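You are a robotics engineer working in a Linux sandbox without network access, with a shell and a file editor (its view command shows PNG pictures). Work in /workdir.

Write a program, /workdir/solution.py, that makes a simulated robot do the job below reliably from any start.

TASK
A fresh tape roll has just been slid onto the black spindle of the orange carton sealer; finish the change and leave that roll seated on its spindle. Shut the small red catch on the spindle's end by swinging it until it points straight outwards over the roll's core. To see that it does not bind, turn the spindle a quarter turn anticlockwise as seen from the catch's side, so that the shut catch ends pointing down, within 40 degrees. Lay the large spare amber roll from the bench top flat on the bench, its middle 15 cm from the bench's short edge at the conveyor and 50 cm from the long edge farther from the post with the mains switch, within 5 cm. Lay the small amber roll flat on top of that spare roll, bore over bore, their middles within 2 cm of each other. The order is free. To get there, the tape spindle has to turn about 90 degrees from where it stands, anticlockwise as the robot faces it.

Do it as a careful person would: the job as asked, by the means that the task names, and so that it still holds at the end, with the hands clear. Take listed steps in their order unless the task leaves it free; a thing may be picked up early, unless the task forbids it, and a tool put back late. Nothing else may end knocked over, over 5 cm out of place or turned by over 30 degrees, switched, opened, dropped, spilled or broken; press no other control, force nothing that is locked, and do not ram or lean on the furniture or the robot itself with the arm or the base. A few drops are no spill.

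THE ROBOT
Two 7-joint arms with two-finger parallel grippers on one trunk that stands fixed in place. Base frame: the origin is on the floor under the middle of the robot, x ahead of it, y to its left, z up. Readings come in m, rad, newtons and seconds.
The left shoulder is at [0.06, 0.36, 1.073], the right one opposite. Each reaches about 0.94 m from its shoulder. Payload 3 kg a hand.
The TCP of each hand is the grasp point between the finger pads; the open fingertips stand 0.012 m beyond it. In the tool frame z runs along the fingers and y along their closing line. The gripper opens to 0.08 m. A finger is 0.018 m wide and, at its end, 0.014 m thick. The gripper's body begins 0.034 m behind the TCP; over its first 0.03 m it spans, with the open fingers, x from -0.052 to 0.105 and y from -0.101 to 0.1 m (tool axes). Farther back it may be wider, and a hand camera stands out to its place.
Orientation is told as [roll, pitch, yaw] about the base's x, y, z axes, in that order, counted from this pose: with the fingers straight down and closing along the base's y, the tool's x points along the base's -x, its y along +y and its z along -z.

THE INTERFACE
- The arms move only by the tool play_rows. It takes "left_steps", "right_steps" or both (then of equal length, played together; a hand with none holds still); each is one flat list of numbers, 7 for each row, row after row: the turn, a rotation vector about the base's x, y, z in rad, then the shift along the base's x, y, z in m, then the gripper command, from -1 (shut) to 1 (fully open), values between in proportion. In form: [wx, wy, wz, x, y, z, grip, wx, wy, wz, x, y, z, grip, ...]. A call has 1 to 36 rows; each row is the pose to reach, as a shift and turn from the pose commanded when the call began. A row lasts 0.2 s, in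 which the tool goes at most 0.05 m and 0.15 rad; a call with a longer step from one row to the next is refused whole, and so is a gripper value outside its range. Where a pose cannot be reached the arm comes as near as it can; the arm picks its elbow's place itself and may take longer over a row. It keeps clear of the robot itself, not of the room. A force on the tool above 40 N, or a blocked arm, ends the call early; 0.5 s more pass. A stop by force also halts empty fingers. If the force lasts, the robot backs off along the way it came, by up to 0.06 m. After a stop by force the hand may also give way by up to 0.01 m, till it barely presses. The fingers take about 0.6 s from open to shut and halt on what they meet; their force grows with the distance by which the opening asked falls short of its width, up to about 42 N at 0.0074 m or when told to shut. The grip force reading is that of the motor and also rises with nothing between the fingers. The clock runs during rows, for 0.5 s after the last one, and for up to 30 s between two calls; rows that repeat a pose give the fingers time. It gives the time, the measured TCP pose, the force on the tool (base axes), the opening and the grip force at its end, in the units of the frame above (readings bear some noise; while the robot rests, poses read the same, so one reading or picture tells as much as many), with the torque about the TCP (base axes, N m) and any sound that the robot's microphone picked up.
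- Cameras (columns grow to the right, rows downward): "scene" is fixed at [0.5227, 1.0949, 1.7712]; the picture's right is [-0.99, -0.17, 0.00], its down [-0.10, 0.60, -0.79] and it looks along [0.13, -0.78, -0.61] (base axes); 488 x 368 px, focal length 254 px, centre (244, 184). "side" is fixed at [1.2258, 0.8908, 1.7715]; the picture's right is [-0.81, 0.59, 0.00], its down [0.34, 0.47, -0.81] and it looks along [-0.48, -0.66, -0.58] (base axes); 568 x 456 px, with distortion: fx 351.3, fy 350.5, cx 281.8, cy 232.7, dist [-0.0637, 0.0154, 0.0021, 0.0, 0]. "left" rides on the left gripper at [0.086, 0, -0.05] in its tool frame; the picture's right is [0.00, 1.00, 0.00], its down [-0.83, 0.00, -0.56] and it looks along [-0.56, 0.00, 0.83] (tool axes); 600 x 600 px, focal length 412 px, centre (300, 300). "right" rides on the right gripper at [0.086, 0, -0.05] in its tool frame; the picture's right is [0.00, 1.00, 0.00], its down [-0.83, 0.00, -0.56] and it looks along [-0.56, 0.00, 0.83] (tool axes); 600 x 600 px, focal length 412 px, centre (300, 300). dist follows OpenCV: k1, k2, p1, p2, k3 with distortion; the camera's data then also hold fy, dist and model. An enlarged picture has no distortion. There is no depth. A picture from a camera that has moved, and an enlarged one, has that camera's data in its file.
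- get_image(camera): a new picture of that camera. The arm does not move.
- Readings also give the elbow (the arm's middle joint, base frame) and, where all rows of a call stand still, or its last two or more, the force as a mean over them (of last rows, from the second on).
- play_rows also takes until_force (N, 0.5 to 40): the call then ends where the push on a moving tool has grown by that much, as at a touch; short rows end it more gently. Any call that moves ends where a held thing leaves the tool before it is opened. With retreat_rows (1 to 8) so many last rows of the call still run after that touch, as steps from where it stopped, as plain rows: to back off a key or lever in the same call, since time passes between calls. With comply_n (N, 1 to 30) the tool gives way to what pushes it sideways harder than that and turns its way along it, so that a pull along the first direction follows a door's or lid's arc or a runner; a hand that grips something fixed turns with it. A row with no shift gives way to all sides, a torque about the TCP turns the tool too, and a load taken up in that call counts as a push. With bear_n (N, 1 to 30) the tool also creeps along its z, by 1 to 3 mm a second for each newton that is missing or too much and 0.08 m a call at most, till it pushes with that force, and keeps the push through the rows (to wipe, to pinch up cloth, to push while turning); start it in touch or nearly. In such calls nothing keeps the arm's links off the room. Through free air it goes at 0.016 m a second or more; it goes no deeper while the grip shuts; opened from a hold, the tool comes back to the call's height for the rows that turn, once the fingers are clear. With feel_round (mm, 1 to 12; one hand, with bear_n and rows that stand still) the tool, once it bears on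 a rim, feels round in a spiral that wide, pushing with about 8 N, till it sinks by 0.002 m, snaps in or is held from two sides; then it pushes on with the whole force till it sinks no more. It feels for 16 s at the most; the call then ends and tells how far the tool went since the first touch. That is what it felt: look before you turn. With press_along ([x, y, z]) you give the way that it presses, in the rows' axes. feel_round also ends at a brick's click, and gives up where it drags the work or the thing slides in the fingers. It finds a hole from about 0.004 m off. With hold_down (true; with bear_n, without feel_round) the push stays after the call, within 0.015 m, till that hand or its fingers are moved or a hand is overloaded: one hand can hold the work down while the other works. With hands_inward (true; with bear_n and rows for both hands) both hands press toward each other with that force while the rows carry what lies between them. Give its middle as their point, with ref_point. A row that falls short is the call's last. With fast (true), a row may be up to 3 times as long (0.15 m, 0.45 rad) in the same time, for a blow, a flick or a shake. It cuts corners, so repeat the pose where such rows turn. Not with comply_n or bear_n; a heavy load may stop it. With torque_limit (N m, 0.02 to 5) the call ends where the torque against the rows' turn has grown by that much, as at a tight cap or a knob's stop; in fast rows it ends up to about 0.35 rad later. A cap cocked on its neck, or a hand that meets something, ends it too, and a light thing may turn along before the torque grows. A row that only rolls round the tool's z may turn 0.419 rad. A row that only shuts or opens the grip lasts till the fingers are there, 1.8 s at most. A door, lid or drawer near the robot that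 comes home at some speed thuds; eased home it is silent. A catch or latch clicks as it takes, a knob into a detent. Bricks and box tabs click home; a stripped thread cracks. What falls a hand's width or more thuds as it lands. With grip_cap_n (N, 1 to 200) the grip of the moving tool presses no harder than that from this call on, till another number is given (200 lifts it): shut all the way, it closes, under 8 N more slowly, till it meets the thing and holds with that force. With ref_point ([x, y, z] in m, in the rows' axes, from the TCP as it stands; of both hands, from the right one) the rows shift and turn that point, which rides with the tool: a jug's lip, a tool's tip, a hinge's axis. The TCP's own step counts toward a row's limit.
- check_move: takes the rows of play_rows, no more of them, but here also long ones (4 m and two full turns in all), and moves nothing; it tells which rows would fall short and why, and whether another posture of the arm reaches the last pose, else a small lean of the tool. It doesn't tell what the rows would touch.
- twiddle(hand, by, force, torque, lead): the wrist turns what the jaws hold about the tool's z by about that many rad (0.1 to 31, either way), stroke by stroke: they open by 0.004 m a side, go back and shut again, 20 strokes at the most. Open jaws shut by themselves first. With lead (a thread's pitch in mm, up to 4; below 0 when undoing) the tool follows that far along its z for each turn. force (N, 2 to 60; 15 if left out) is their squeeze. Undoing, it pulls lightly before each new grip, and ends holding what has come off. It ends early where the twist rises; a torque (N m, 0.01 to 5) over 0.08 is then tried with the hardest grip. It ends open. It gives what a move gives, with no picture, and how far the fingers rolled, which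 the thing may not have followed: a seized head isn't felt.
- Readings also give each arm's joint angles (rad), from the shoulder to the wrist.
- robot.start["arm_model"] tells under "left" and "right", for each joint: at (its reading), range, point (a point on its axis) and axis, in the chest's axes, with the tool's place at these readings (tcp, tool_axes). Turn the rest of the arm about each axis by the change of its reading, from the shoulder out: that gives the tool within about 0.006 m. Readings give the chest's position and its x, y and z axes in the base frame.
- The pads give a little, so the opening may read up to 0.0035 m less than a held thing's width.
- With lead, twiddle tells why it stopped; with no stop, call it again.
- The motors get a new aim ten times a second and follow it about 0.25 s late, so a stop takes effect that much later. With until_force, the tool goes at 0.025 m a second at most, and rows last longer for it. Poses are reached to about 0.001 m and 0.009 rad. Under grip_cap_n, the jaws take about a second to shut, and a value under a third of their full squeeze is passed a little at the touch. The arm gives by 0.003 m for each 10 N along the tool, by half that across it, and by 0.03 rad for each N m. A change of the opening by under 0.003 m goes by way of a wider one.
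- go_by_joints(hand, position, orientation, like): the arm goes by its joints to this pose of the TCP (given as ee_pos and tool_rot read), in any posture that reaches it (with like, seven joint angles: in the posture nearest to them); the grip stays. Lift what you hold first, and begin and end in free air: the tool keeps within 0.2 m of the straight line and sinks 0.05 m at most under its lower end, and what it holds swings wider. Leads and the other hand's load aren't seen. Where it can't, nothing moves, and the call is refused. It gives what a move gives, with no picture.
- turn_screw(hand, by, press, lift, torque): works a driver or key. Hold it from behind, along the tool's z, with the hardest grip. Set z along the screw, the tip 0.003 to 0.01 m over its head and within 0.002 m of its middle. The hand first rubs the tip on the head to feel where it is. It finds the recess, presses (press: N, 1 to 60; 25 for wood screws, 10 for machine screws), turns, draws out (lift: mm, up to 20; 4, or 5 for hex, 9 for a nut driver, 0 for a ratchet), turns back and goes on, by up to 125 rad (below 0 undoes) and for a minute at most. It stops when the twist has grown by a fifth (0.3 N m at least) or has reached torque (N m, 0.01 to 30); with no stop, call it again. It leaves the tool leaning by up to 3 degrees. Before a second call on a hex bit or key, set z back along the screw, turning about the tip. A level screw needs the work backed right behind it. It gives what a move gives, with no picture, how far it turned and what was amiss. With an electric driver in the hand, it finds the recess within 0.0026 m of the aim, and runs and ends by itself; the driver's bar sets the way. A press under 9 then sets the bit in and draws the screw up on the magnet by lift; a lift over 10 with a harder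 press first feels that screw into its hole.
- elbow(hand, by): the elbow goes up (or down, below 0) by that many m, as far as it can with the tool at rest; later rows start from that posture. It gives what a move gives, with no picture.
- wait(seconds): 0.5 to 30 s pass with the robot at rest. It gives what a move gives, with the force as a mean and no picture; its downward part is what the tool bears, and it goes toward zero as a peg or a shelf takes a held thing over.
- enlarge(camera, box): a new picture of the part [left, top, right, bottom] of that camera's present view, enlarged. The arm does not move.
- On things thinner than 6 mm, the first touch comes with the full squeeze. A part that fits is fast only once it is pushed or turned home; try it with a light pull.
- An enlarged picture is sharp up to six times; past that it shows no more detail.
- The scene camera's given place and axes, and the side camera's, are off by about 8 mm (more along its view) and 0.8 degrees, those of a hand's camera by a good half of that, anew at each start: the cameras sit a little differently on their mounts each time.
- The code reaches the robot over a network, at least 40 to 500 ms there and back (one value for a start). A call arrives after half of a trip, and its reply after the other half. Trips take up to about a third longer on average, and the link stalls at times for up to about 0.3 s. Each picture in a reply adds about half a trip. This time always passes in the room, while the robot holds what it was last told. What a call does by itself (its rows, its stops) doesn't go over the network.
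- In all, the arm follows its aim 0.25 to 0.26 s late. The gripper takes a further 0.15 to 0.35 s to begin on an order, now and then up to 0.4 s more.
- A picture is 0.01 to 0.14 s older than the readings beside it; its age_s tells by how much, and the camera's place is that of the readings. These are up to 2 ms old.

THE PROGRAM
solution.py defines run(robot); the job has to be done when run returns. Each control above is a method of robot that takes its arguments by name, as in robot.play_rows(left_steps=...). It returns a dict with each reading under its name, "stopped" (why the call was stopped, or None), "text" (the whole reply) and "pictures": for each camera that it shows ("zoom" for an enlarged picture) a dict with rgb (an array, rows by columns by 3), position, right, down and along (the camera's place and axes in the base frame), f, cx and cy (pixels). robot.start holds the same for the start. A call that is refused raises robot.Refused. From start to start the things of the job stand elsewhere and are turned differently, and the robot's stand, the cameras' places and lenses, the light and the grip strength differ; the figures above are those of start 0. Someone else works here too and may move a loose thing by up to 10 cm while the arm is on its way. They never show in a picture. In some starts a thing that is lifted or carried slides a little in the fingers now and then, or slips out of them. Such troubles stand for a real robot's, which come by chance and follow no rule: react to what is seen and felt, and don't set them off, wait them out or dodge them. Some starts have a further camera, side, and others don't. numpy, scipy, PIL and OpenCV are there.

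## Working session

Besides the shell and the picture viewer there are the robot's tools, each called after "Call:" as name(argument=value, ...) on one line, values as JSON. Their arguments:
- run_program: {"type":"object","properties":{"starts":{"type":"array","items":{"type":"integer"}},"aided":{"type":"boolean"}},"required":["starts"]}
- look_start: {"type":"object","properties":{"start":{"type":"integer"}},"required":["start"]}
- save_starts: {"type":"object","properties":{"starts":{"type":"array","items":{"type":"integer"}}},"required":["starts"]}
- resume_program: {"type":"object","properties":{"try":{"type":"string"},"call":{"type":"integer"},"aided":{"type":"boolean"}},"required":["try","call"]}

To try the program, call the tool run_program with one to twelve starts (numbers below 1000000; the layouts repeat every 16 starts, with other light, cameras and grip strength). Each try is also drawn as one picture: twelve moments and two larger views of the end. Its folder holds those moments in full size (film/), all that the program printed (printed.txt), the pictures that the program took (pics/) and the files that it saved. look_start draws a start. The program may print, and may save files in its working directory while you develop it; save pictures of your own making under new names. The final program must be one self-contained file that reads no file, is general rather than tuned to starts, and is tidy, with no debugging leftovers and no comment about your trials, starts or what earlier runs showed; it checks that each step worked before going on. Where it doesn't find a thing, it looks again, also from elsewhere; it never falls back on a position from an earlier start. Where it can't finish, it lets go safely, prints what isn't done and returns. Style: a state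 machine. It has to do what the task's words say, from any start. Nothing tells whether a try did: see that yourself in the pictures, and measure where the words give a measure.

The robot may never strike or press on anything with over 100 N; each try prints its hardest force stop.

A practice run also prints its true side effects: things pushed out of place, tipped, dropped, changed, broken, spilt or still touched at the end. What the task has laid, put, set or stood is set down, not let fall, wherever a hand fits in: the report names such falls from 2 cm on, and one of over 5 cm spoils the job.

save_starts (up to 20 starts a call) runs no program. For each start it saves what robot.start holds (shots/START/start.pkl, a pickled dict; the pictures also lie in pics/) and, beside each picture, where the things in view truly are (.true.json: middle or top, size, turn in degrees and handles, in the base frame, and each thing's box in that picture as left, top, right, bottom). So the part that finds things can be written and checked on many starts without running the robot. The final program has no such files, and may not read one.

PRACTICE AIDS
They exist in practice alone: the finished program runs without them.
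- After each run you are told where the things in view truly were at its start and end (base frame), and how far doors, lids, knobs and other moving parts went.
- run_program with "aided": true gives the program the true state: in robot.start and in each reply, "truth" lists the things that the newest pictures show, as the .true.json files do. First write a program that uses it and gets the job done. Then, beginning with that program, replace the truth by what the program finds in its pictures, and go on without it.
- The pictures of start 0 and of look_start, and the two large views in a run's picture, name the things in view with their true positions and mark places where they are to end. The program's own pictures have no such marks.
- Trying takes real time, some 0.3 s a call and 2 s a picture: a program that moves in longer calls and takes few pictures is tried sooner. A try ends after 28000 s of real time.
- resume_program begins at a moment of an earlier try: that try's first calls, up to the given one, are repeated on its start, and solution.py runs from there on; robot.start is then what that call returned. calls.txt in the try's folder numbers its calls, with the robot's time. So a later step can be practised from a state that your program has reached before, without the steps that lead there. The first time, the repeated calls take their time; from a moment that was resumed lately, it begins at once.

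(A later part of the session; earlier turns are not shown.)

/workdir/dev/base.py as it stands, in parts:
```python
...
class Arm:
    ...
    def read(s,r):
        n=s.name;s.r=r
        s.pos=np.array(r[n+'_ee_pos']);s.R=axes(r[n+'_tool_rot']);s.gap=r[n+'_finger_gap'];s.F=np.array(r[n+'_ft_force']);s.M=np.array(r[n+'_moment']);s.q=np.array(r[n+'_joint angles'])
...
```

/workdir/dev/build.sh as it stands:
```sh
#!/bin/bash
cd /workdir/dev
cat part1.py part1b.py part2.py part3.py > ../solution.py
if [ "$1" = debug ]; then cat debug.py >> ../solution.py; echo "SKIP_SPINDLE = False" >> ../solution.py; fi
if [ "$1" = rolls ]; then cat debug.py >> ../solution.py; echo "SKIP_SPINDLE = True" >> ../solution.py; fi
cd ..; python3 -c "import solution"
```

Call:
run_program(starts=[0,3,4,7,15,11,5,12], aided=true)

```text
start 0: the program ran to its end; ended at 219 s after 101 calls; force stops 0; side effects: none; picture: runs/030_start0/film.png
truly, at the start (base frame, m): tape roll catch middle [0.775, -0.358, 1.318], turned to 100.0 degrees (shut 0.0, open 120.0); tape spindle middle [0.824, -0.379, 1.311], turned to 0.0 degrees (shut 0.0, open 360.0); spare machine tape roll middle [0.635, 0.425, 0.74], turned -23.0 degrees; hand tape roll middle [0.666, 0.633, 0.74], turned -2.0 degrees; mains isolator middle [0.267, 0.07, 1.125], turned to 45.0 degrees (shut -45.0, open 45.0)
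truly, at the end (base frame, m): tape roll catch middle [0.775, -0.358, 1.318], turned to 100.0 degrees (shut 0.0, open 120.0); tape spindle middle [0.824, -0.379, 1.311], turned to 0.0 degrees (shut 0.0, open 360.0); spare machine tape roll middle [0.873, 0.467, 0.74], turned 0.0 degrees; hand tape roll middle [0.874, 0.469, 0.788], turned 0.0 degrees; steel roller middle [0.804, 0.28, 0.691], turned to 0.0 degrees (shut 0.0, open 360.0); steel roller middle [0.804, 0.215, 0.691], turned to 0.0 degrees (shut 0.0, open 360.0)
truly, parts that move: tape roll catch turns from 0 (shut) to 120 (open) degrees: 100 at the start, 100 to 100 on the way, 100 at the end; tape spindle turns from 0 (shut) to 360 (open) degrees: 0 at the start, 0 to 0 on the way, 0 at the end; mains isolator turns from -45 (shut) to 45 (open) degrees: 45 at the start, 45 to 45 on the way, 45 at the end; steel roller turns from 0 (shut) to 360 (open) degrees: 0 at the start, 0 to 0 on the way, 0 at the end; steel roller turns from 0 (shut) to 360 (open) degrees: 0 at the start, 0 to 0 on the way, 0 at the end; steel roller turns from 0 (shut) to 360 (open) degrees: 0 at the start, 0 to 0 on the way, 0 at the end; steel roller turns from 0 (shut) to 360 (open) degrees: 0 at the start, 0 to 0 on the way, 0 at the end; steel roller turns from 0 (shut) to 360 (open) degrees: 0 at the start, 0 to 0 on the way, 0 at the end
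scenario dropL 0.5
carry: the large roll is not in the fingers

start 3: the program ran to its end; ended at 207 s after 94 calls; force stops 0; side effects: none; picture: runs/030_start3/film.png
truly, at the start (base frame, m): tape roll catch middle [0.775, -0.408, 1.318], turned to 100.0 degrees (shut 0.0, open 120.0); tape spindle middle [0.824, -0.429, 1.311], turned to 0.0 degrees (shut 0.0, open 360.0); spare machine tape roll middle [0.644, 0.413, 0.74], turned 107.0 degrees; hand tape roll middle [0.691, 0.655, 0.74], turned 26.0 degrees; mains isolator middle [0.267, 0.02, 1.125], turned to 45.0 degrees (shut -45.0, open 45.0)
truly, at the end (base frame, m): tape roll catch middle [0.775, -0.408, 1.318], turned to 100.0 degrees (shut 0.0, open 120.0); tape spindle middle [0.824, -0.429, 1.311], turned to 0.0 degrees (shut 0.0, open 360.0); spare machine tape roll middle [0.877, 0.416, 0.74], turned 107.0 degrees; hand tape roll middle [0.877, 0.417, 0.788], turned 49.0 degrees; steel roller middle [0.804, 0.23, 0.691], turned to 0.0 degrees (shut 0.0, open 360.0); steel roller middle [0.804, 0.165, 0.691], turned to 0.0 degrees (shut 0.0, open 360.0)
truly, parts that move: tape roll catch turns from 0 (shut) to 120 (open) degrees: 100 at the start, 100 to 100 on the way, 100 at the end; tape spindle turns from 0 (shut) to 360 (open) degrees: 0 at the start, 0 to 0 on the way, 0 at the end; mains isolator turns from -45 (shut) to 45 (open) degrees: 45 at the start, 45 to 45 on the way, 45 at the end; steel roller turns from 0 (shut) to 360 (open) degrees: 0 at the start, 0 to 0 on the way, 0 at the end; steel roller turns from 0 (shut) to 360 (open) degrees: 0 at the start, 0 to 0 on the way, 0 at the end; steel roller turns from 0 (shut) to 360 (open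) degrees: 0 at the start, 0 to 0 on the way, 0 at the end; steel roller turns from 0 (shut) to 360 (open) degrees: 0 at the start, 0 to 0 on the way, 0 at the end; steel roller turns from 0 (shut) to 360 (open) degrees: 0 at the start, 0 to 0 on the way, 0 at the end
scenario dropS 0.075
carry: the small roll is not in the fingers

start 4: the program ran to its end; ended at 176 s after 85 calls; force stops 0; side effects: none; picture: runs/030_start4/film.png
truly, at the start (base frame, m): tape roll catch middle [0.825, -0.359, 1.318], turned to 100.0 degrees (shut 0.0, open 120.0); tape spindle middle [0.874, -0.379, 1.311], turned to 0.0 degrees (shut 0.0, open 360.0); spare machine tape roll middle [0.733, 0.422, 0.74], turned 54.0 degrees; hand tape roll middle [0.654, 0.664, 0.74], turned 69.0 degrees
truly, at the end (base frame, m): tape roll catch middle [0.825, -0.359, 1.318], turned to 100.0 degrees (shut 0.0, open 120.0); tape spindle middle [0.874, -0.379, 1.311], turned to 0.0 degrees (shut 0.0, open 360.0); spare machine tape roll middle [0.916, 0.466, 0.74], turned 50.0 degrees; hand tape roll middle [0.917, 0.465, 0.788], turned 49.0 degrees; steel roller middle [0.854, 0.28, 0.691], turned to 0.0 degrees (shut 0.0, open 360.0); steel roller middle [0.854, 0.215, 0.691], turned to 0.0 degrees (shut 0.0, open 360.0)
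truly, parts that move: tape roll catch turns from 0 (shut) to 120 (open) degrees: 100 at the start, 100 to 100 on the way, 100 at the end; tape spindle turns from 0 (shut) to 360 (open) degrees: 0 at the start, 0 to 0 on the way, 0 at the end; steel roller turns from 0 (shut) to 360 (open) degrees: 0 at the start, 0 to 0 on the way, 0 at the end; steel roller turns from 0 (shut) to 360 (open) degrees: 0 at the start, 0 to 0 on the way, 0 at the end; steel roller turns from 0 (shut) to 360 (open) degrees: 0 at the start, 0 to 0 on the way, 0 at the end; steel roller turns from 0 (shut) to 360 (open) degrees: 0 at the start, 0 to 0 on the way, 0 at the end; steel roller turns from 0 (shut) to 360 (open) degrees: 0 at the start, 0 to 0 on the way, 0 at the end; main switch turns from -45 (shut) to 45 (open) degrees: 45 at the start, 45 to 45 on the way, 45 at the end
scenario stale (0.06, -0.05)
approach: the large roll is not where it was
approach: the small roll is not where it was

start 7: the program ran to its end; ended at 350 s after 157 calls; force stops 0; side effects: none; picture: runs/030_start7/film.png
truly, at the start (base frame, m): tape roll catch middle [0.775, -0.409, 1.318], turned to 100.0 degrees (shut 0.0, open 120.0); tape spindle middle [0.824, -0.429, 1.311], turned to 0.0 degrees (shut 0.0, open 360.0); spare machine tape roll middle [0.681, 0.453, 0.74], turned -80.0 degrees; hand tape roll middle [0.665, 0.735, 0.74], turned 168.0 degrees; mains isolator middle [0.267, 0.02, 1.125], turned to 45.0 degrees (shut -45.0, open 45.0)
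truly, at the end (base frame, m): tape roll catch middle [0.775, -0.409, 1.318], turned to 100.0 degrees (shut 0.0, open 120.0); tape spindle middle [0.824, -0.429, 1.311], turned to 0.0 degrees (shut 0.0, open 360.0); spare machine tape roll middle [0.879, 0.418, 0.74], turned -76.0 degrees; hand tape roll middle [0.879, 0.417, 0.788], turned -175.0 degrees; steel roller middle [0.804, 0.23, 0.691], turned to 0.0 degrees (shut 0.0, open 360.0); steel roller middle [0.804, 0.165, 0.691], turned to 0.0 degrees (shut 0.0, open 360.0)
truly, parts that move: tape roll catch turns from 0 (shut) to 120 (open) degrees: 100 at the start, 100 to 100 on the way, 100 at the end; tape spindle turns from 0 (shut) to 360 (open) degrees: 0 at the start, 0 to 0 on the way, 0 at the end; mains isolator turns from -45 (shut) to 45 (open) degrees: 45 at the start, 45 to 45 on the way, 45 at the end; steel roller turns from 0 (shut) to 360 (open) degrees: 0 at the start, 0 to 0 on the way, 0 at the end; steel roller turns from 0 (shut) to 360 (open) degrees: 0 at the start, 0 to 0 on the way, 0 at the end; steel roller turns from 0 (shut) to 360 (open) degrees: 0 at the start, 0 to 0 on the way, 0 at the end; steel roller turns from 0 (shut) to 360 (open) degrees: 0 at the start, 0 to 0 on the way, 0 at the end; short carton flap turns from 0 (shut) to 110 (open) degrees: 102 at the start, 102 to 102 on the way, 102 at the end
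scenario moved (-0.07, 0.05)
carry: the large roll is not under the small one

start 15: the program ran to its end; ended at 281 s after 129 calls; force stops 0; side effects: none; picture: runs/030_start15/film.png
truly, at the start (base frame, m): tape roll catch middle [0.775, -0.409, 1.318], turned to 100.0 degrees (shut 0.0, open 120.0); tape spindle middle [0.824, -0.429, 1.311], turned to 0.0 degrees (shut 0.0, open 360.0); spare machine tape roll middle [0.612, 0.368, 0.74], turned -104.0 degrees; hand tape roll middle [0.539, 0.618, 0.74], turned 70.0 degrees; mains isolator middle [0.267, 0.02, 1.125], turned to 45.0 degrees (shut -45.0, open 45.0)
truly, at the end (base frame, m): tape roll catch middle [0.775, -0.409, 1.318], turned to 100.0 degrees (shut 0.0, open 120.0); tape spindle middle [0.824, -0.429, 1.311], turned to 0.0 degrees (shut 0.0, open 360.0); spare machine tape roll middle [0.879, 0.417, 0.74], turned -100.0 degrees; hand tape roll middle [0.877, 0.417, 0.788], turned -51.0 degrees; steel roller middle [0.804, 0.23, 0.691], turned to 0.0 degrees (shut 0.0, open 360.0); steel roller middle [0.804, 0.165, 0.691], turned to 0.0 degrees (shut 0.0, open 360.0)
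truly, parts that move: tape roll catch turns from 0 (shut) to 120 (open) degrees: 100 at the start, 100 to 100 on the way, 100 at the end; tape spindle turns from 0 (shut) to 360 (open) degrees: 0 at the start, 0 to 0 on the way, 0 at the end; mains isolator turns from -45 (shut) to 45 (open) degrees: 45 at the start, 45 to 45 on the way, 45 at the end; steel roller turns from 0 (shut) to 360 (open) degrees: 0 at the start, 0 to 0 on the way, 0 at the end; steel roller turns from 0 (shut) to 360 (open) degrees: 0 at the start, 0 to 0 on the way, 0 at the end; steel roller turns from 0 (shut) to 360 (open) degrees: 0 at the start, 0 to 0 on the way, 0 at the end; steel roller turns from 0 (shut) to 360 (open) degrees: 0 at the start, 0 to 0 on the way, 0 at the end; steel roller turns from 0 (shut) to 360 (open) degrees: 0 at the start, 0 to 0 on the way, 0 at the end
scenario inway (-0.03, 0.04)

start 11: the program ran to its end; ended at 188 s after 96 calls; force stops 0; side effects: none; picture: runs/030_start11/film.png
truly, at the start (base frame, m): tape roll catch middle [0.775, -0.409, 1.318], turned to 100.0 degrees (shut 0.0, open 120.0); tape spindle middle [0.824, -0.429, 1.311], turned to 0.0 degrees (shut 0.0, open 360.0); spare machine tape roll middle [0.712, 0.459, 0.74], turned -160.0 degrees; hand tape roll middle [0.611, 0.708, 0.74], turned 164.0 degrees
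truly, at the end (base frame, m): tape roll catch middle [0.775, -0.409, 1.318], turned to 100.0 degrees (shut 0.0, open 120.0); tape spindle middle [0.824, -0.429, 1.311], turned to 0.0 degrees (shut 0.0, open 360.0); spare machine tape roll middle [0.876, 0.417, 0.74], turned -158.0 degrees; hand tape roll middle [0.875, 0.415, 0.788], turned 89.0 degrees; steel roller middle [0.804, 0.23, 0.691], turned to 0.0 degrees (shut 0.0, open 360.0); steel roller middle [0.804, 0.165, 0.691], turned to 0.0 degrees (shut 0.0, open 360.0)
truly, parts that move: tape roll catch turns from 0 (shut) to 120 (open) degrees: 100 at the start, 100 to 100 on the way, 100 at the end; tape spindle turns from 0 (shut) to 360 (open) degrees: 0 at the start, 0 to 0 on the way, 0 at the end; steel roller turns from 0 (shut) to 360 (open) degrees: 0 at the start, 0 to 0 on the way, 0 at the end; steel roller turns from 0 (shut) to 360 (open) degrees: 0 at the start, 0 to 0 on the way, 0 at the end; steel roller turns from 0 (shut) to 360 (open) degrees: 0 at the start, 0 to 0 on the way, 0 at the end; steel roller turns from 0 (shut) to 360 (open) degrees: 0 at the start, 0 to 0 on the way, 0 at the end; steel roller turns from 0 (shut) to 360 (open) degrees: 0 at the start, 0 to 0 on the way, 0 at the end; main switch turns from -45 (shut) to 45 (open) degrees: 45 at the start, 45 to 45 on the way, 45 at the end
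scenario dropS 0.13
carry: the small roll is not in the fingers

start 5: the program ran to its end; ended at 169 s after 86 calls; force stops 0; side effects: none; picture: runs/030_start5/film.png
truly, at the start (base frame, m): tape roll catch middle [0.775, -0.409, 1.318], turned to 100.0 degrees (shut 0.0, open 120.0); tape spindle middle [0.824, -0.429, 1.311], turned to 0.0 degrees (shut 0.0, open 360.0); spare machine tape roll middle [0.751, 0.445, 0.74], turned 180.0 degrees; hand tape roll middle [0.628, 0.674, 0.74], turned 52.0 degrees; mains isolator middle [0.267, 0.02, 1.125], turned to 45.0 degrees (shut -45.0, open 45.0)
truly, at the end (base frame, m): tape roll catch middle [0.775, -0.409, 1.318], turned to 100.0 degrees (shut 0.0, open 120.0); tape spindle middle [0.824, -0.429, 1.311], turned to 0.0 degrees (shut 0.0, open 360.0); spare machine tape roll middle [0.878, 0.419, 0.74], turned -177.0 degrees; hand tape roll middle [0.879, 0.42, 0.788], turned 56.0 degrees; steel roller middle [0.804, 0.23, 0.691], turned to 0.0 degrees (shut 0.0, open 360.0); steel roller middle [0.804, 0.165, 0.691], turned to 0.0 degrees (shut 0.0, open 360.0)
truly, parts that move: tape roll catch turns from 0 (shut) to 120 (open) degrees: 100 at the start, 100 to 100 on the way, 100 at the end; tape spindle turns from 0 (shut) to 360 (open) degrees: 0 at the start, 0 to 0 on the way, 0 at the end; mains isolator turns from -45 (shut) to 45 (open) degrees: 45 at the start, 45 to 45 on the way, 45 at the end; steel roller turns from 0 (shut) to 360 (open) degrees: 0 at the start, 0 to 0 on the way, 0 at the end; steel roller turns from 0 (shut) to 360 (open) degrees: 0 at the start, 0 to 0 on the way, 0 at the end; steel roller turns from 0 (shut) to 360 (open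) degrees: 0 at the start, 0 to 0 on the way, 0 at the end; steel roller turns from 0 (shut) to 360 (open) degrees: 0 at the start, 0 to 0 on the way, 0 at the end; main switch turns from -45 (shut) to 45 (open) degrees: 45 at the start, 45 to 45 on the way, 45 at the end
scenario stale (-0.03, 0.09)
approach: the large roll is not where it was
approach: the small roll is not where it was

start 12: the program ran to its end; ended at 186 s after 96 calls; force stops 0; side effects: none; picture: runs/030_start12/film.png
truly, at the start (base frame, m): tape roll catch middle [0.775, -0.409, 1.318], turned to 100.0 degrees (shut 0.0, open 120.0); tape spindle middle [0.824, -0.429, 1.311], turned to 0.0 degrees (shut 0.0, open 360.0); spare machine tape roll middle [0.633, 0.437, 0.74], turned -61.0 degrees; hand tape roll middle [0.614, 0.685, 0.74], turned -92.0 degrees; mains isolator middle [0.267, 0.02, 1.125], turned to 45.0 degrees (shut -45.0, open 45.0)
truly, at the end (base frame, m): tape roll catch middle [0.775, -0.409, 1.318], turned to 100.0 degrees (shut 0.0, open 120.0); tape spindle middle [0.824, -0.429, 1.311], turned to 0.0 degrees (shut 0.0, open 360.0); spare machine tape roll middle [0.879, 0.418, 0.74], turned -58.0 degrees; hand tape roll middle [0.877, 0.418, 0.788], turned -115.0 degrees; steel roller middle [0.804, 0.23, 0.691], turned to 0.0 degrees (shut 0.0, open 360.0); steel roller middle [0.804, 0.165, 0.691], turned to 0.0 degrees (shut 0.0, open 360.0)
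truly, parts that move: tape roll catch turns from 0 (shut) to 120 (open) degrees: 100 at the start, 100 to 100 on the way, 100 at the end; tape spindle turns from 0 (shut) to 360 (open) degrees: 0 at the start, 0 to 0 on the way, 0 at the end; mains isolator turns from -45 (shut) to 45 (open) degrees: 45 at the start, 45 to 45 on the way, 45 at the end; steel roller turns from 0 (shut) to 360 (open) degrees: 0 at the start, 0 to 0 on the way, 0 at the end; steel roller turns from 0 (shut) to 360 (open) degrees: 0 at the start, 0 to 0 on the way, 0 at the end; steel roller turns from 0 (shut) to 360 (open) degrees: 0 at the start, 0 to 0 on the way, 0 at the end; steel roller turns from 0 (shut) to 360 (open) degrees: 0 at the start, 0 to 0 on the way, 0 at the end; steel roller turns from 0 (shut) to 360 (open) degrees: 0 at the start, 0 to 0 on the way, 0 at the end
scenario dropS 0.035
carry: the small roll is not in the fingers
```

```bash
cd /workdir/dev && ./build.sh && cmp ../solution.py v030.py && export OMP_NUM_THREADS=1 && python3 -W ignore dryr.py v030.py 60 0 && sed -n 1,490p ../solution.py
```

```text
n 60 failed 0 setbacks 0 short 0
  lo [-2.83 -1.73 -1.97  1.49 -2.86 -0.01 -2.73] median [ 0.5  -1.73 -1.69  1.55 -2.86  0.14 -2.62]
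  hi [ 2.17  1.73  2.82  2.49 -1.51  1.17  1.44] median [ 2.04 -0.31 -0.48  2.49 -1.62  1.    1.44]
  tcp, wrist on joint paths [ 0.29 -0.64  1.31  0.17 -0.53  1.3 ] [ 0.63 -0.38  1.49  0.43 -0.35  1.7 ]
"""Finish the tape change at the carton sealer and stack the two spare rolls on the bench.

The right hand shuts the catch and turns the spindle; the left hand moves the rolls. Each hand
first works out how its camera sits on its mount, from several views of the same roll.
Lengths are in metres, angles in radians, places in the base frame.
"""
from collections import namedtuple
from contextlib import suppress
from copy import copy

import cv2
import numpy as np
from scipy.ndimage import map_coordinates
from scipy.optimize import least_squares
from scipy.spatial import cKDTree
from scipy.spatial.transform import Rotation

AHEAD, LEFT, UP = np.eye(3)
DEG = np.pi / 180

# The hand, in its tool frame.
FINGERS_DOWN = np.diag([-1.0, 1.0, -1.0])
CAMERA_PLACE = np.array([0.086, 0.0, -0.05])
CAMERA_AXES = np.array([[0.0, -0.827, -0.562], [1.0, 0.0, 0.0], [0.0, -0.562, 0.827]])
MOUNT_DOUBT = np.array([0.005, 0.005, 0.005, 0.008, 0.008, 0.008])
FULL_GAP = 0.08
HAND_OUTLINE = np.array([(x, side * y, z) for side in (-1, 1) for x, y, z in (
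    (0.03, 0.1, -0.05), (-0.03, 0.1, -0.09), (0.105, 0.03, -0.05), (-0.055, 0.04, -0.19))])

# The tape rolls: radius of the amber face, and the opening with which its wall is taken.
Roll = namedtuple("Roll", "name radius opening")
LARGE = Roll("large roll", 0.1042, 0.08)
SMALL = Roll("small roll", 0.0545, 0.042)
BORE_RADIUS = 0.0375
CORE_RADIUS = 0.0416
ROLL_WIDTH = 0.048
GRIP_DEPTH = 0.013

# The spindle and its catch. The catch is a bar with a fin on it: two boxes, each given by its
# spans along the catch, across it and out from the spindle's end, counted from the pivot.
ROLL_SAG = 0.002
SPINDLE_END = 0.014
PIVOT_RADIUS = 0.022
CATCH_BOXES = (((-0.005, 0.0257), (-0.004, 0.004), (0.001, 0.004)),
               ((-0.005, 0.0165), (-0.0016, 0.0016), (0.004, 0.0228)))
CATCH_ROUNDING = 0.001
FIN_MIDDLE = 0.006
FIN_GRIP_HEIGHT = 0.0205

# The job: the spare roll's distances from the short edge and the far long edge of the bench.
FROM_SHORT_EDGE = 0.15
FROM_FAR_EDGE = 0.50


def norm(vector):
    return np.linalg.norm(vector, axis=-1)


def unit(vector):
    return vector / norm(vector)[..., None]


def turn(vector):
    """The rotation matrix of a rotation vector."""
    return Rotation.from_rotvec(vector).as_matrix()


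def heading(angle):
    """The level direction at this angle from straight ahead."""
    return np.stack([np.cos(angle), np.sin(angle), 0 * angle], axis=-1)


def wrap(angle):
    return (angle + np.pi) % (2 * np.pi) - np.pi


def plane_axes(normal):
    """Two axes across the normal, the second a quarter turn anticlockwise from the first."""
    first = unit(np.cross(UP if abs(normal[2]) < 0.7 else AHEAD, normal))
    return np.array([first, np.cross(normal, first)])


def spokes(normal, angles):
    """Directions at these angles in the plane across the normal."""
    return np.stack([np.cos(angles), np.sin(angles)], axis=-1) @ plane_axes(normal)


def sample(image, pixels):
    return map_coordinates(image, [pixels[..., 1], pixels[..., 0]], order=1)


def disc(size):
    return cv2.getStructuringElement(cv2.MORPH_ELLIPSE, (size, size))


# ---------------------------------------------------------------------------------- pictures

class View:
    """A picture from a hand's camera. The mount is the camera's shift and turn off its place."""

    def __init__(self, picture, gap, mount):
        self.f = picture["f"]
        self.centre = np.array([picture["cx"], picture["cy"]]) - 0.5
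        self.given_origin = np.array(picture["position"], float)
        self.given_axes = Rotation.from_matrix(
            np.column_stack([picture[key] for key in ("right", "down", "along")])).as_matrix()
        self.set_mount(mount)
        rgb = np.asarray(picture["rgb"], np.float32)
        if picture.get("dist") is not None:
            lens = np.array([[self.f, 0, self.centre[0]],
                             [0, picture.get("fy", self.f), self.centre[1]], [0, 0, 1]])
            square = lens.copy()
            square[1, 1] = self.f
            rgb = cv2.undistort(rgb, lens, np.array(picture["dist"], float), None, square)
        self.rgb = cv2.GaussianBlur(rgb, (0, 0), 0.8)
        red, green, blue = cv2.split(self.rgb)
        self.chroma = red - blue
        self.hue = (green - blue) / np.maximum(self.chroma, 1)
        self.saturation = self.chroma / np.maximum(red, 50)
        self.amber = np.clip((self.saturation - 0.27) / 0.25, 0, 1) * (abs(self.hue - 0.6) < 0.38)
        self.clear = self._clear_of_fingers(gap, mount)

    def _clear_of_fingers(self, gap, mount):
        clear = np.zeros(self.chroma.shape, np.float32)
        clear[3:-3, 3:-3] = 1
        for side in (-1, 1):
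            corners = np.array([(x, side * (gap / 2 + y), z) for x in (-0.013, 0.013)
                                for y, z in ((-0.003, 0.015), (0.018, 0.015),
                                             (-0.003, -0.034), (0.04, -0.034))])
            seen = ((corners - CAMERA_PLACE) @ CAMERA_AXES - mount[:3]) @ turn(mount[3:])
            outline = self.centre + self.f * seen[:, :2] / seen[:, 2:]
            cv2.fillConvexPoly(clear, cv2.convexHull(outline.astype(np.int32)), 0)
        return clear

    def set_mount(self, mount):
        self.origin = self.given_origin + self.given_axes @ mount[:3]
        self.axes = self.given_axes @ turn(mount[3:])

    def of_held_thing(self, position, axes):
        """This view in the frame of the hand with this pose, whose fingers hide nothing."""
        view = copy(self)
        view.origin, view.axes = (self.origin - position) @ axes, axes.T @ self.axes
        view.clear = np.pad(np.ones_like(self.clear[3:-3, 3:-3]), 3)
        return view

    def pixels(self, points):
        seen = (points - self.origin) @ self.axes
        return self.centre + self.f * seen[..., :2] / np.maximum(seen[..., 2:], 1e-3)

    def on_plane(self, pixels, point, normal):
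        """Where the sight lines of these pixels meet a plane."""
        flat = (pixels - self.centre) / self.f
        rays = flat @ self.axes[:, :2].T + self.axes[:, 2]
        return self.origin + rays * ((point - self.origin) @ normal / (rays @ normal))[..., None]


# ------------------------------------------------------------------------------------- rolls

Face = namedtuple("Face", "roll centre normal")
Edges = namedtuple("Edges", "pixels radii expected")
FACE_DOUBT = np.array([0.015, 0.015, 0.015, 0.15, 0.15])


def face_edges(view, face, reach, parts=("rim", "core")):
    """Where the amber ends, within reach of where these parts of the face are expected."""
    outward = spokes(face.normal, np.linspace(0, 2 * np.pi, 240, endpoint=False))
    side_hidden = outward @ (view.origin - face.centre) < face.roll.radius
    circles = [{"rim": (face.roll.radius, outward[side_hidden], 1),
                "core": (CORE_RADIUS, outward, -1)}[part] for part in parts]
    radii = np.concatenate([np.full(len(ways), radius) for radius, ways, _ in circles])
    points = face.centre + np.vstack([radius * ways for radius, ways, _ in circles])
    off_amber = np.vstack([sign * ways for _, ways, sign in circles])
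    start = view.pixels(points)
    stride = view.pixels(points + reach * off_amber) - start
    span = np.maximum(norm(stride), 3.0)
    way = stride / np.maximum(norm(stride), 1e-9)[:, None]
    steps = np.linspace(-1, 1, 41)
    probes = start[:, None] + steps[:, None] * (span[:, None] * way)[:, None]
    inner, outer = probes - 1.5 * way[:, None], probes + 1.5 * way[:, None]
    drop = sample(view.chroma, inner) - sample(view.chroma, outer)
    drop *= sample(view.clear, probes) > 0.99
    best, rows = drop.argmax(axis=1), np.arange(len(radii))
    peak = drop[rows, best]
    in_sight = sample(view.clear, start) > 0.99
    bright = sample(view.rgb[..., 0], inner[rows, best])
    found = in_sight & (peak > 6 + 0.07 * bright) & (abs(steps[best]) < 1)
    weight = np.maximum(drop - 0.8 * peak[:, None], 0) * (abs(steps - steps[best, None]) < 0.5)
    offset = weight @ steps / np.maximum(weight.sum(axis=1), 1e-9)
    pixels = start + (offset * span)[:, None] * way
    return Edges(pixels[found], radii[found], int(in_sight.sum()))


def edge_errors(view, face, edges):
    """How far each edge lies off its circle, in units of the error to be expected."""
    points = view.on_plane(edges.pixels, face.centre, face.normal)
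    tolerance = 0.0002 + 0.5 * norm(face.centre - view.origin) / view.f
    return (norm(points - face.centre) - edges.radii) / tolerance


def agreement(view, face, edges):
    """The share of the face's outline in sight that the picture bears out."""
    return np.sum(abs(edge_errors(view, face, edges)) < 2.5) / max(edges.expected, 25)


def moved(face, change):
    """The face shifted along its two axes and its normal, then tipped about its two axes."""
    change = np.pad(change, (0, 5 - len(change)))
    axes = plane_axes(face.normal)
    return Face(face.roll, face.centre + change[:2] @ axes + change[2] * face.normal,
                turn(change[3:] @ axes) @ face.normal)


def fit_face(view, guess, freedoms, parts=("rim", "core"), reaches=(0.008, 0.004, 0.002)):
    """Fit the first freedoms of a face to the picture; gives the face and its agreement."""
    doubt = FACE_DOUBT[:freedoms]
    face, change = guess, np.zeros(freedoms)
    for reach in reaches:
        edges = face_edges(view, face, reach, parts)
        if len(edges.radii) < 12:
            return guess, 0.0
        change = least_squares(
            lambda step: np.append(edge_errors(view, moved(guess, step), edges), step / doubt),
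            change, bounds=(-3 * doubt, 3 * doubt), x_scale=doubt, max_nfev=25,
            loss="cauchy", f_scale=reach / 0.0015).x
        face = moved(guess, change)
    return face, agreement(view, face, edges)


def face_candidates(view, roll, point, normal, span, count=1):
    """The places in a plane, within span of a point, that look most like this roll's face."""
    cell = 0.003
    half = int((span + roll.radius) / cell)
    ticks = np.arange(-half, half + 1) * cell
    grid = point + np.stack(np.meshgrid(ticks, ticks), axis=-1) @ plane_axes(normal)
    pixels = np.clip(view.pixels(grid), -9, 9999).astype(np.float32)
    clear = cv2.remap(view.clear, pixels, None, cv2.INTER_LINEAR)
    amber = cv2.remap(view.amber, pixels, None, cv2.INTER_LINEAR) * clear
    reach = int((roll.radius + 0.02) / cell)
    radius = np.hypot(*np.mgrid[-reach:reach + 1, -reach:reach + 1]) * cell
    score = np.zeros_like(amber)
    for inner, outer, weight in ((CORE_RADIUS, roll.radius, 1.0), (0, BORE_RADIUS, -0.6),
                                 (roll.radius + 0.003, roll.radius + 0.018, -0.4)):
        ring = ((radius >= inner) & (radius <= outer)).astype(np.float32)
        ring /= ring.sum()
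        share, seen = (cv2.filter2D(image, -1, ring, borderType=cv2.BORDER_CONSTANT)
                       for image in (amber, clear))
        score += weight * share / np.maximum(seen, 0.6 if weight > 0 else 0.2)
    found = []
    for _ in range(count):
        row, column = np.unravel_index(score.argmax(), score.shape)
        if score[row, column] > 0.3:
            found.append((float(score[row, column]), Face(roll, grid[row, column], normal)))
        cv2.circle(score, (int(column), int(row)), reach, 0, -1)
    return found


def find_large_face(view, normal, points, span):
    """Find a large roll's face of about this normal, in the planes through these points."""
    found = [hit for point in points for hit in face_candidates(view, LARGE, point, normal, span)]
    for _, guess in sorted(found, key=lambda hit: -hit[0])[:3]:
        face, _ = fit_face(view, guess, 3, reaches=(0.012, 0.006))
        face, quality = fit_face(view, face, 5)
        if quality > 0.55:
            return face
    return None


def calibrate(sightings):
    """Fit the camera's mount and one face to all its (view, face) sightings together.

    Gives the mount, the face and the poorest agreement among the sightings.
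    """
    seen = [(view, face_edges(view, face, 0.002)) for view, face in sightings]

    def place(values):
        for view, _ in seen:
            view.set_mount(values[:6])
        return moved(sightings[-1][1], values[6:])

    def errors(values):
        face = place(values)
        return np.concatenate([edge_errors(view, face, edges) for view, edges in seen]
                              + [values[:6] / MOUNT_DOUBT])

    values = np.zeros(11)
    for loss in ("soft_l1", "cauchy"):
        values = least_squares(errors, values, loss=loss, f_scale=1.5, x_scale=0.001).x
    face = place(values)
    return values[:6], face, min(agreement(view, face, edges) for view, edges in seen)


def find_spare_roll(view, near, span):
    """Find the large roll lying flat within span of a point at the height of its upper face."""
    guesses = [guess for _, guess in face_candidates(view, LARGE, near, UP, span, 2)]
    for guess in guesses + [Face(LARGE, near, UP)]:
        face, quality = fit_face(view, guess, 2, ["rim"], (0.016, 0.008, 0.004, 0.002))
        if quality > 0.65:
            return face
    return None


def find_small_roll(view, large):
    """Find the small roll lying flat on the bench or on the large roll."""
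    fits = []
    for level, parts in ((0, ["rim", "core"]), (1, ["core"])):
        point = large.centre + level * ROLL_WIDTH * UP
        guesses = [guess for _, guess in face_candidates(view, SMALL, point, UP, 0.55, 3)]
        for guess in guesses + [Face(SMALL, point, UP)]:
            face, quality = fit_face(view, guess, 2, parts)
            apart = norm((face.centre - large.centre)[:2])
            if apart < LARGE.radius if level else apart > LARGE.radius + SMALL.radius - 0.01:
                fits.append((quality, face))
    quality, face = max(fits, key=lambda fit: fit[0], default=(0, None))
    return face if quality > 0.65 else None


def leaning_face(large, side, tilt, sunk):
    """The face of a small roll that leans on the large one, whose edge has sunk into its bore."""
    foot = LARGE.radius + ROLL_WIDTH / np.tan(tilt) - sunk
    distance = foot - SMALL.radius * np.cos(tilt) + ROLL_WIDTH * np.sin(tilt)
    height = SMALL.radius * np.sin(tilt) + ROLL_WIDTH * (np.cos(tilt) - 1)
    return Face(SMALL, large.centre + distance * heading(side) + height * UP,
                np.sin(tilt) * heading(side) + np.cos(tilt) * UP)


def find_leaning_roll(view, large):
    """Find the small roll leaning on the edge of the large one."""
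    def contrast(pose):
        face = leaning_face(large, *pose)
        outward = spokes(face.normal, np.arange(24) * 15 * DEG)
        tape, bore = (sample(view.amber, view.pixels(face.centre + radius * outward)).mean()
                      for radius in (CORE_RADIUS + 0.006, CORE_RADIUS - 0.006))
        return tape - bore

    pose = max(((side * DEG, tilt * DEG, 0.004) for side in range(0, 360, 3)
                for tilt in (28, 31, 34, 38, 43, 50, 58)), key=contrast)
    for reach in (0.008, 0.004, 0.002):
        edges = face_edges(view, leaning_face(large, *pose), reach, ["core"])
        if len(edges.radii) < 12:
            return None
        pose = least_squares(lambda guess: edge_errors(view, leaning_face(large, *guess), edges),
                             pose, x_scale=(1, 1, 0.1), loss="cauchy", f_scale=reach / 0.0015).x
    face = leaning_face(large, *pose)
    return face if agreement(view, face, edges) > 0.65 and 20 * DEG < pose[1] < 70 * DEG else None


# ------------------------------------------------------------------------------------- catch

class Spindle(namedtuple("Spindle", "end normal angle opening")):
    """The middle of the spindle's end, its outward axis, the direction of the catch's pivot and
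    how far the catch stands open, clockwise from pointing straight outwards."""

    @property
    def pivot(self):
        return self.end + PIVOT_RADIUS * spokes(self.normal, self.angle)

    @property
    def catch_axes(self):
        """Along the catch, across it and out from the spindle's end."""
        along = spokes(self.normal, self.angle - self.opening)
        return np.array([along, np.cross(self.normal, along), self.normal])

    @property
    def turn_left(self):
        """The anticlockwise turn that brings the pivot straight under the spindle's axis."""
        return wrap(-np.pi / 2 - self.angle)


SUPPORT_WAYS = heading(np.linspace(0, 2 * np.pi, 24, endpoint=False))[:, :2]
CATCH_CORNERS = np.array([(a, b, c) for box in CATCH_BOXES
                          for a in box[0] for b in box[1] for c in box[2]])


def catch_outline(view, end):
    """How far the red patch on the spindle's end extends in each direction of the picture."""
    red = (view.saturation > 0.3) & (view.hue < 0.22) & (view.chroma > 20)
    rows, columns = np.indices(red.shape)
    middle = view.pixels(end)
    scale = view.f / norm(end - view.origin)
    red &= np.hypot(columns - middle[0], rows - middle[1]) < 0.062 * scale
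    red = cv2.morphologyEx(red.astype(np.uint8), cv2.MORPH_OPEN, disc(3))
    count, labels, stats, _ = cv2.connectedComponentsWithStats(red)
    if count < 2 or stats[1:, cv2.CC_STAT_AREA].max() < (0.008 * scale) ** 2:
        return None
    patch = labels == 1 + stats[1:, cv2.CC_STAT_AREA].argmax()
    return (np.column_stack([columns[patch], rows[patch]]) @ SUPPORT_WAYS.T).max(axis=0)


def find_catch(views, face):
    """Fit the spindle and its catch to views of the roll that hangs on it, or give None."""
    end = face.centre + ROLL_SAG * UP + SPINDLE_END * face.normal
    outlines = [(view, catch_outline(view, end)) for view in views]
    outlines = [(view, outline) for view, outline in outlines if outline is not None]
    if not outlines:
        return None

    def errors(angles):
        spindle = Spindle(end, face.normal, *angles)
        corners = spindle.pivot + CATCH_CORNERS @ spindle.catch_axes
        return np.concatenate([
            ((view.pixels(corners) @ SUPPORT_WAYS.T).max(axis=0) - outline)
            * norm(spindle.pivot - view.origin) / view.f + CATCH_ROUNDING
            for view, outline in outlines]) / 0.001

    guesses = [(angle * DEG, opening * DEG)
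               for angle in range(0, 360, 12) for opening in range(0, 121, 20)]
    guess = min(guesses, key=lambda angles: abs(errors(angles)).sum())
    fit = least_squares(errors, guess, loss="cauchy", f_scale=0.7)
    if np.median(abs(fit.fun)) > 1.2:
        return None
    return Spindle(end, face.normal, *fit.x)



# ------------------------------------------------------------------------------------- bench

class Bench(namedtuple("Bench", "corner axes depth clutter")):
    """The top's corner between its far and short edges, the directions from these two edges into
    the bench, the distance between the long edges, and points not seen to be bare."""

    @property
    def goal(self):
        """Where the middle of the large roll's upper face is to end."""
        return self.corner + [FROM_FAR_EDGE, FROM_SHORT_EDGE] @ self.axes + ROLL_WIDTH * UP

    def from_short_edge(self, points):
        return (points - self.corner) @ self.axes[1]

    def from_edges(self, points):
        far = (points - self.corner) @ self.axes[0]
        return np.minimum(np.minimum(far, self.depth - far), self.from_short_edge(points))

    def from_clutter(self, points):
        return self.clutter.query(points[..., :2], distance_upper_bound=1.0)[0]


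def bare_top(view, faces):
    """Masks of the smooth grey area of the picture around these rolls, and of the rolls."""
    shade = np.log(cv2.GaussianBlur(view.rgb.mean(axis=2), (0, 0), 1.0) + 25)
    smooth = (np.hypot(*np.gradient(shade)) < 0.016) & (view.saturation < 0.3) & (view.clear > 0)
    _, labels = cv2.connectedComponents(
        cv2.morphologyEx(smooth.astype(np.uint8), cv2.MORPH_OPEN, disc(11)))
    rolls = np.zeros(labels.shape, np.uint8)
    for face in faces:
        rim = face.centre + (face.roll.radius + 0.02) * spokes(UP, np.arange(0, 6.3, 0.1))
        outline = view.pixels(np.vstack([rim, rim - ROLL_WIDTH * UP]))
        cv2.fillConvexPoly(rolls, cv2.convexHull(outline.astype(np.int32)), 1)
    around = labels[(cv2.dilate(rolls, disc(31)) > 0) & (labels > 0)]
    top = labels == np.bincount(around, minlength=1).argmax()
    return cv2.dilate(top.astype(np.uint8), disc(7)), rolls


def find_bench(view, faces):
    """Find the edges of the top that these rolls lie on, and what else stands there, or None."""
    top, rolls = bare_top(view, faces)
    base = faces[0].centre - ROLL_WIDTH * UP
    cell = 0.004
    ticks = np.arange(-0.5, 1.0, cell)
    grid = base + np.stack(np.meshgrid(ticks, ticks, [0.0]), axis=-1)[:, :, 0]
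    pixels = np.clip(view.pixels(grid), -9, 9999).astype(np.float32)
    top, rolls, clear = (cv2.remap(image, pixels, None, cv2.INTER_NEAREST)
                         for image in (top, rolls, view.clear))
    border = (top > cv2.erode(top, disc(3))) & (cv2.erode(clear - rolls, disc(9)) > 0)
    points = grid[border] - base

    def edge(way):
        """The length and the distance of the longest straight stretch of border that way."""
        offsets = np.sort(points @ way)
        offsets = offsets[offsets > 0.05]
        if len(offsets) == 0:
            return 0.0, 0.0
        counts = np.searchsorted(offsets, offsets + 3 * cell) - np.arange(len(offsets))
        return counts.max() * cell, offsets[counts.argmax() + counts.max() // 2]

    def edges(yaw):
        return np.array([edge(heading(yaw + side)) for side in (0, -np.pi / 2, np.pi)])

    yaws = np.arange(-20, 20.1, 0.5) * DEG
    lengths = np.array([edges(yaw)[:, 0].sum() for yaw in yaws])
    yaw = yaws[lengths > 0.97 * lengths.max()].mean() if lengths.max() else 0.0
    lengths, (far, short, near) = edges(yaw).T
    if lengths.min() < 0.2 or far + near < FROM_FAR_EDGE + LARGE.radius:
        return None
    axes = heading(yaw + np.array([np.pi, np.pi / 2]))
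    bench = Bench(base - [far, short] @ axes, axes, far + near, None)
    covered = (top == 0) & (rolls == 0) & (bench.from_edges(grid) > 0.04)
    _, labels, stats, _ = cv2.connectedComponentsWithStats(covered.astype(np.uint8))
    covered &= stats[labels, cv2.CC_STAT_AREA] * cell ** 2 > 0.008
    return bench._replace(clutter=cKDTree(grid[covered][:, :2]))
```

```bash
cd /workdir/dev && python3 - <<'E'
import re
s=open('part1.py').read(); t=open('part1b.py').read()
print(repr(s[-30:]), repr(t[:20]))
open('part1.py','w').write(s.rstrip('\n')+'\n'); open('part1b.py','w').write('\n\n'+t.lstrip('\n'))
E
./build.sh && diff ../solution.py v030.py; cp ../solution.py v031.py; python3 -c "
import re; s=open('/workdir/solution.py').read(); print('triple blanks', len(re.findall(r'\n\n\n\n', s)), 'long', sum(len(l)>100 for l in s.split('\n')))
print([(n,n%16) for n in (31001,42122,53243,64364,75485,86592,97713,108836,119958,131080,142206,153327)])"
```

```text
'le(end, face.normal, *fit.x)\n\n' '\n\n# ----------------'
413a414
> 
triple blanks 0 long 0
[(31001, 9), (42122, 10), (53243, 11), (64364, 12), (75485, 13), (86592, 0), (97713, 1), (108836, 4), (119958, 6), (131080, 8), (142206, 14), (153327, 15)]
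```

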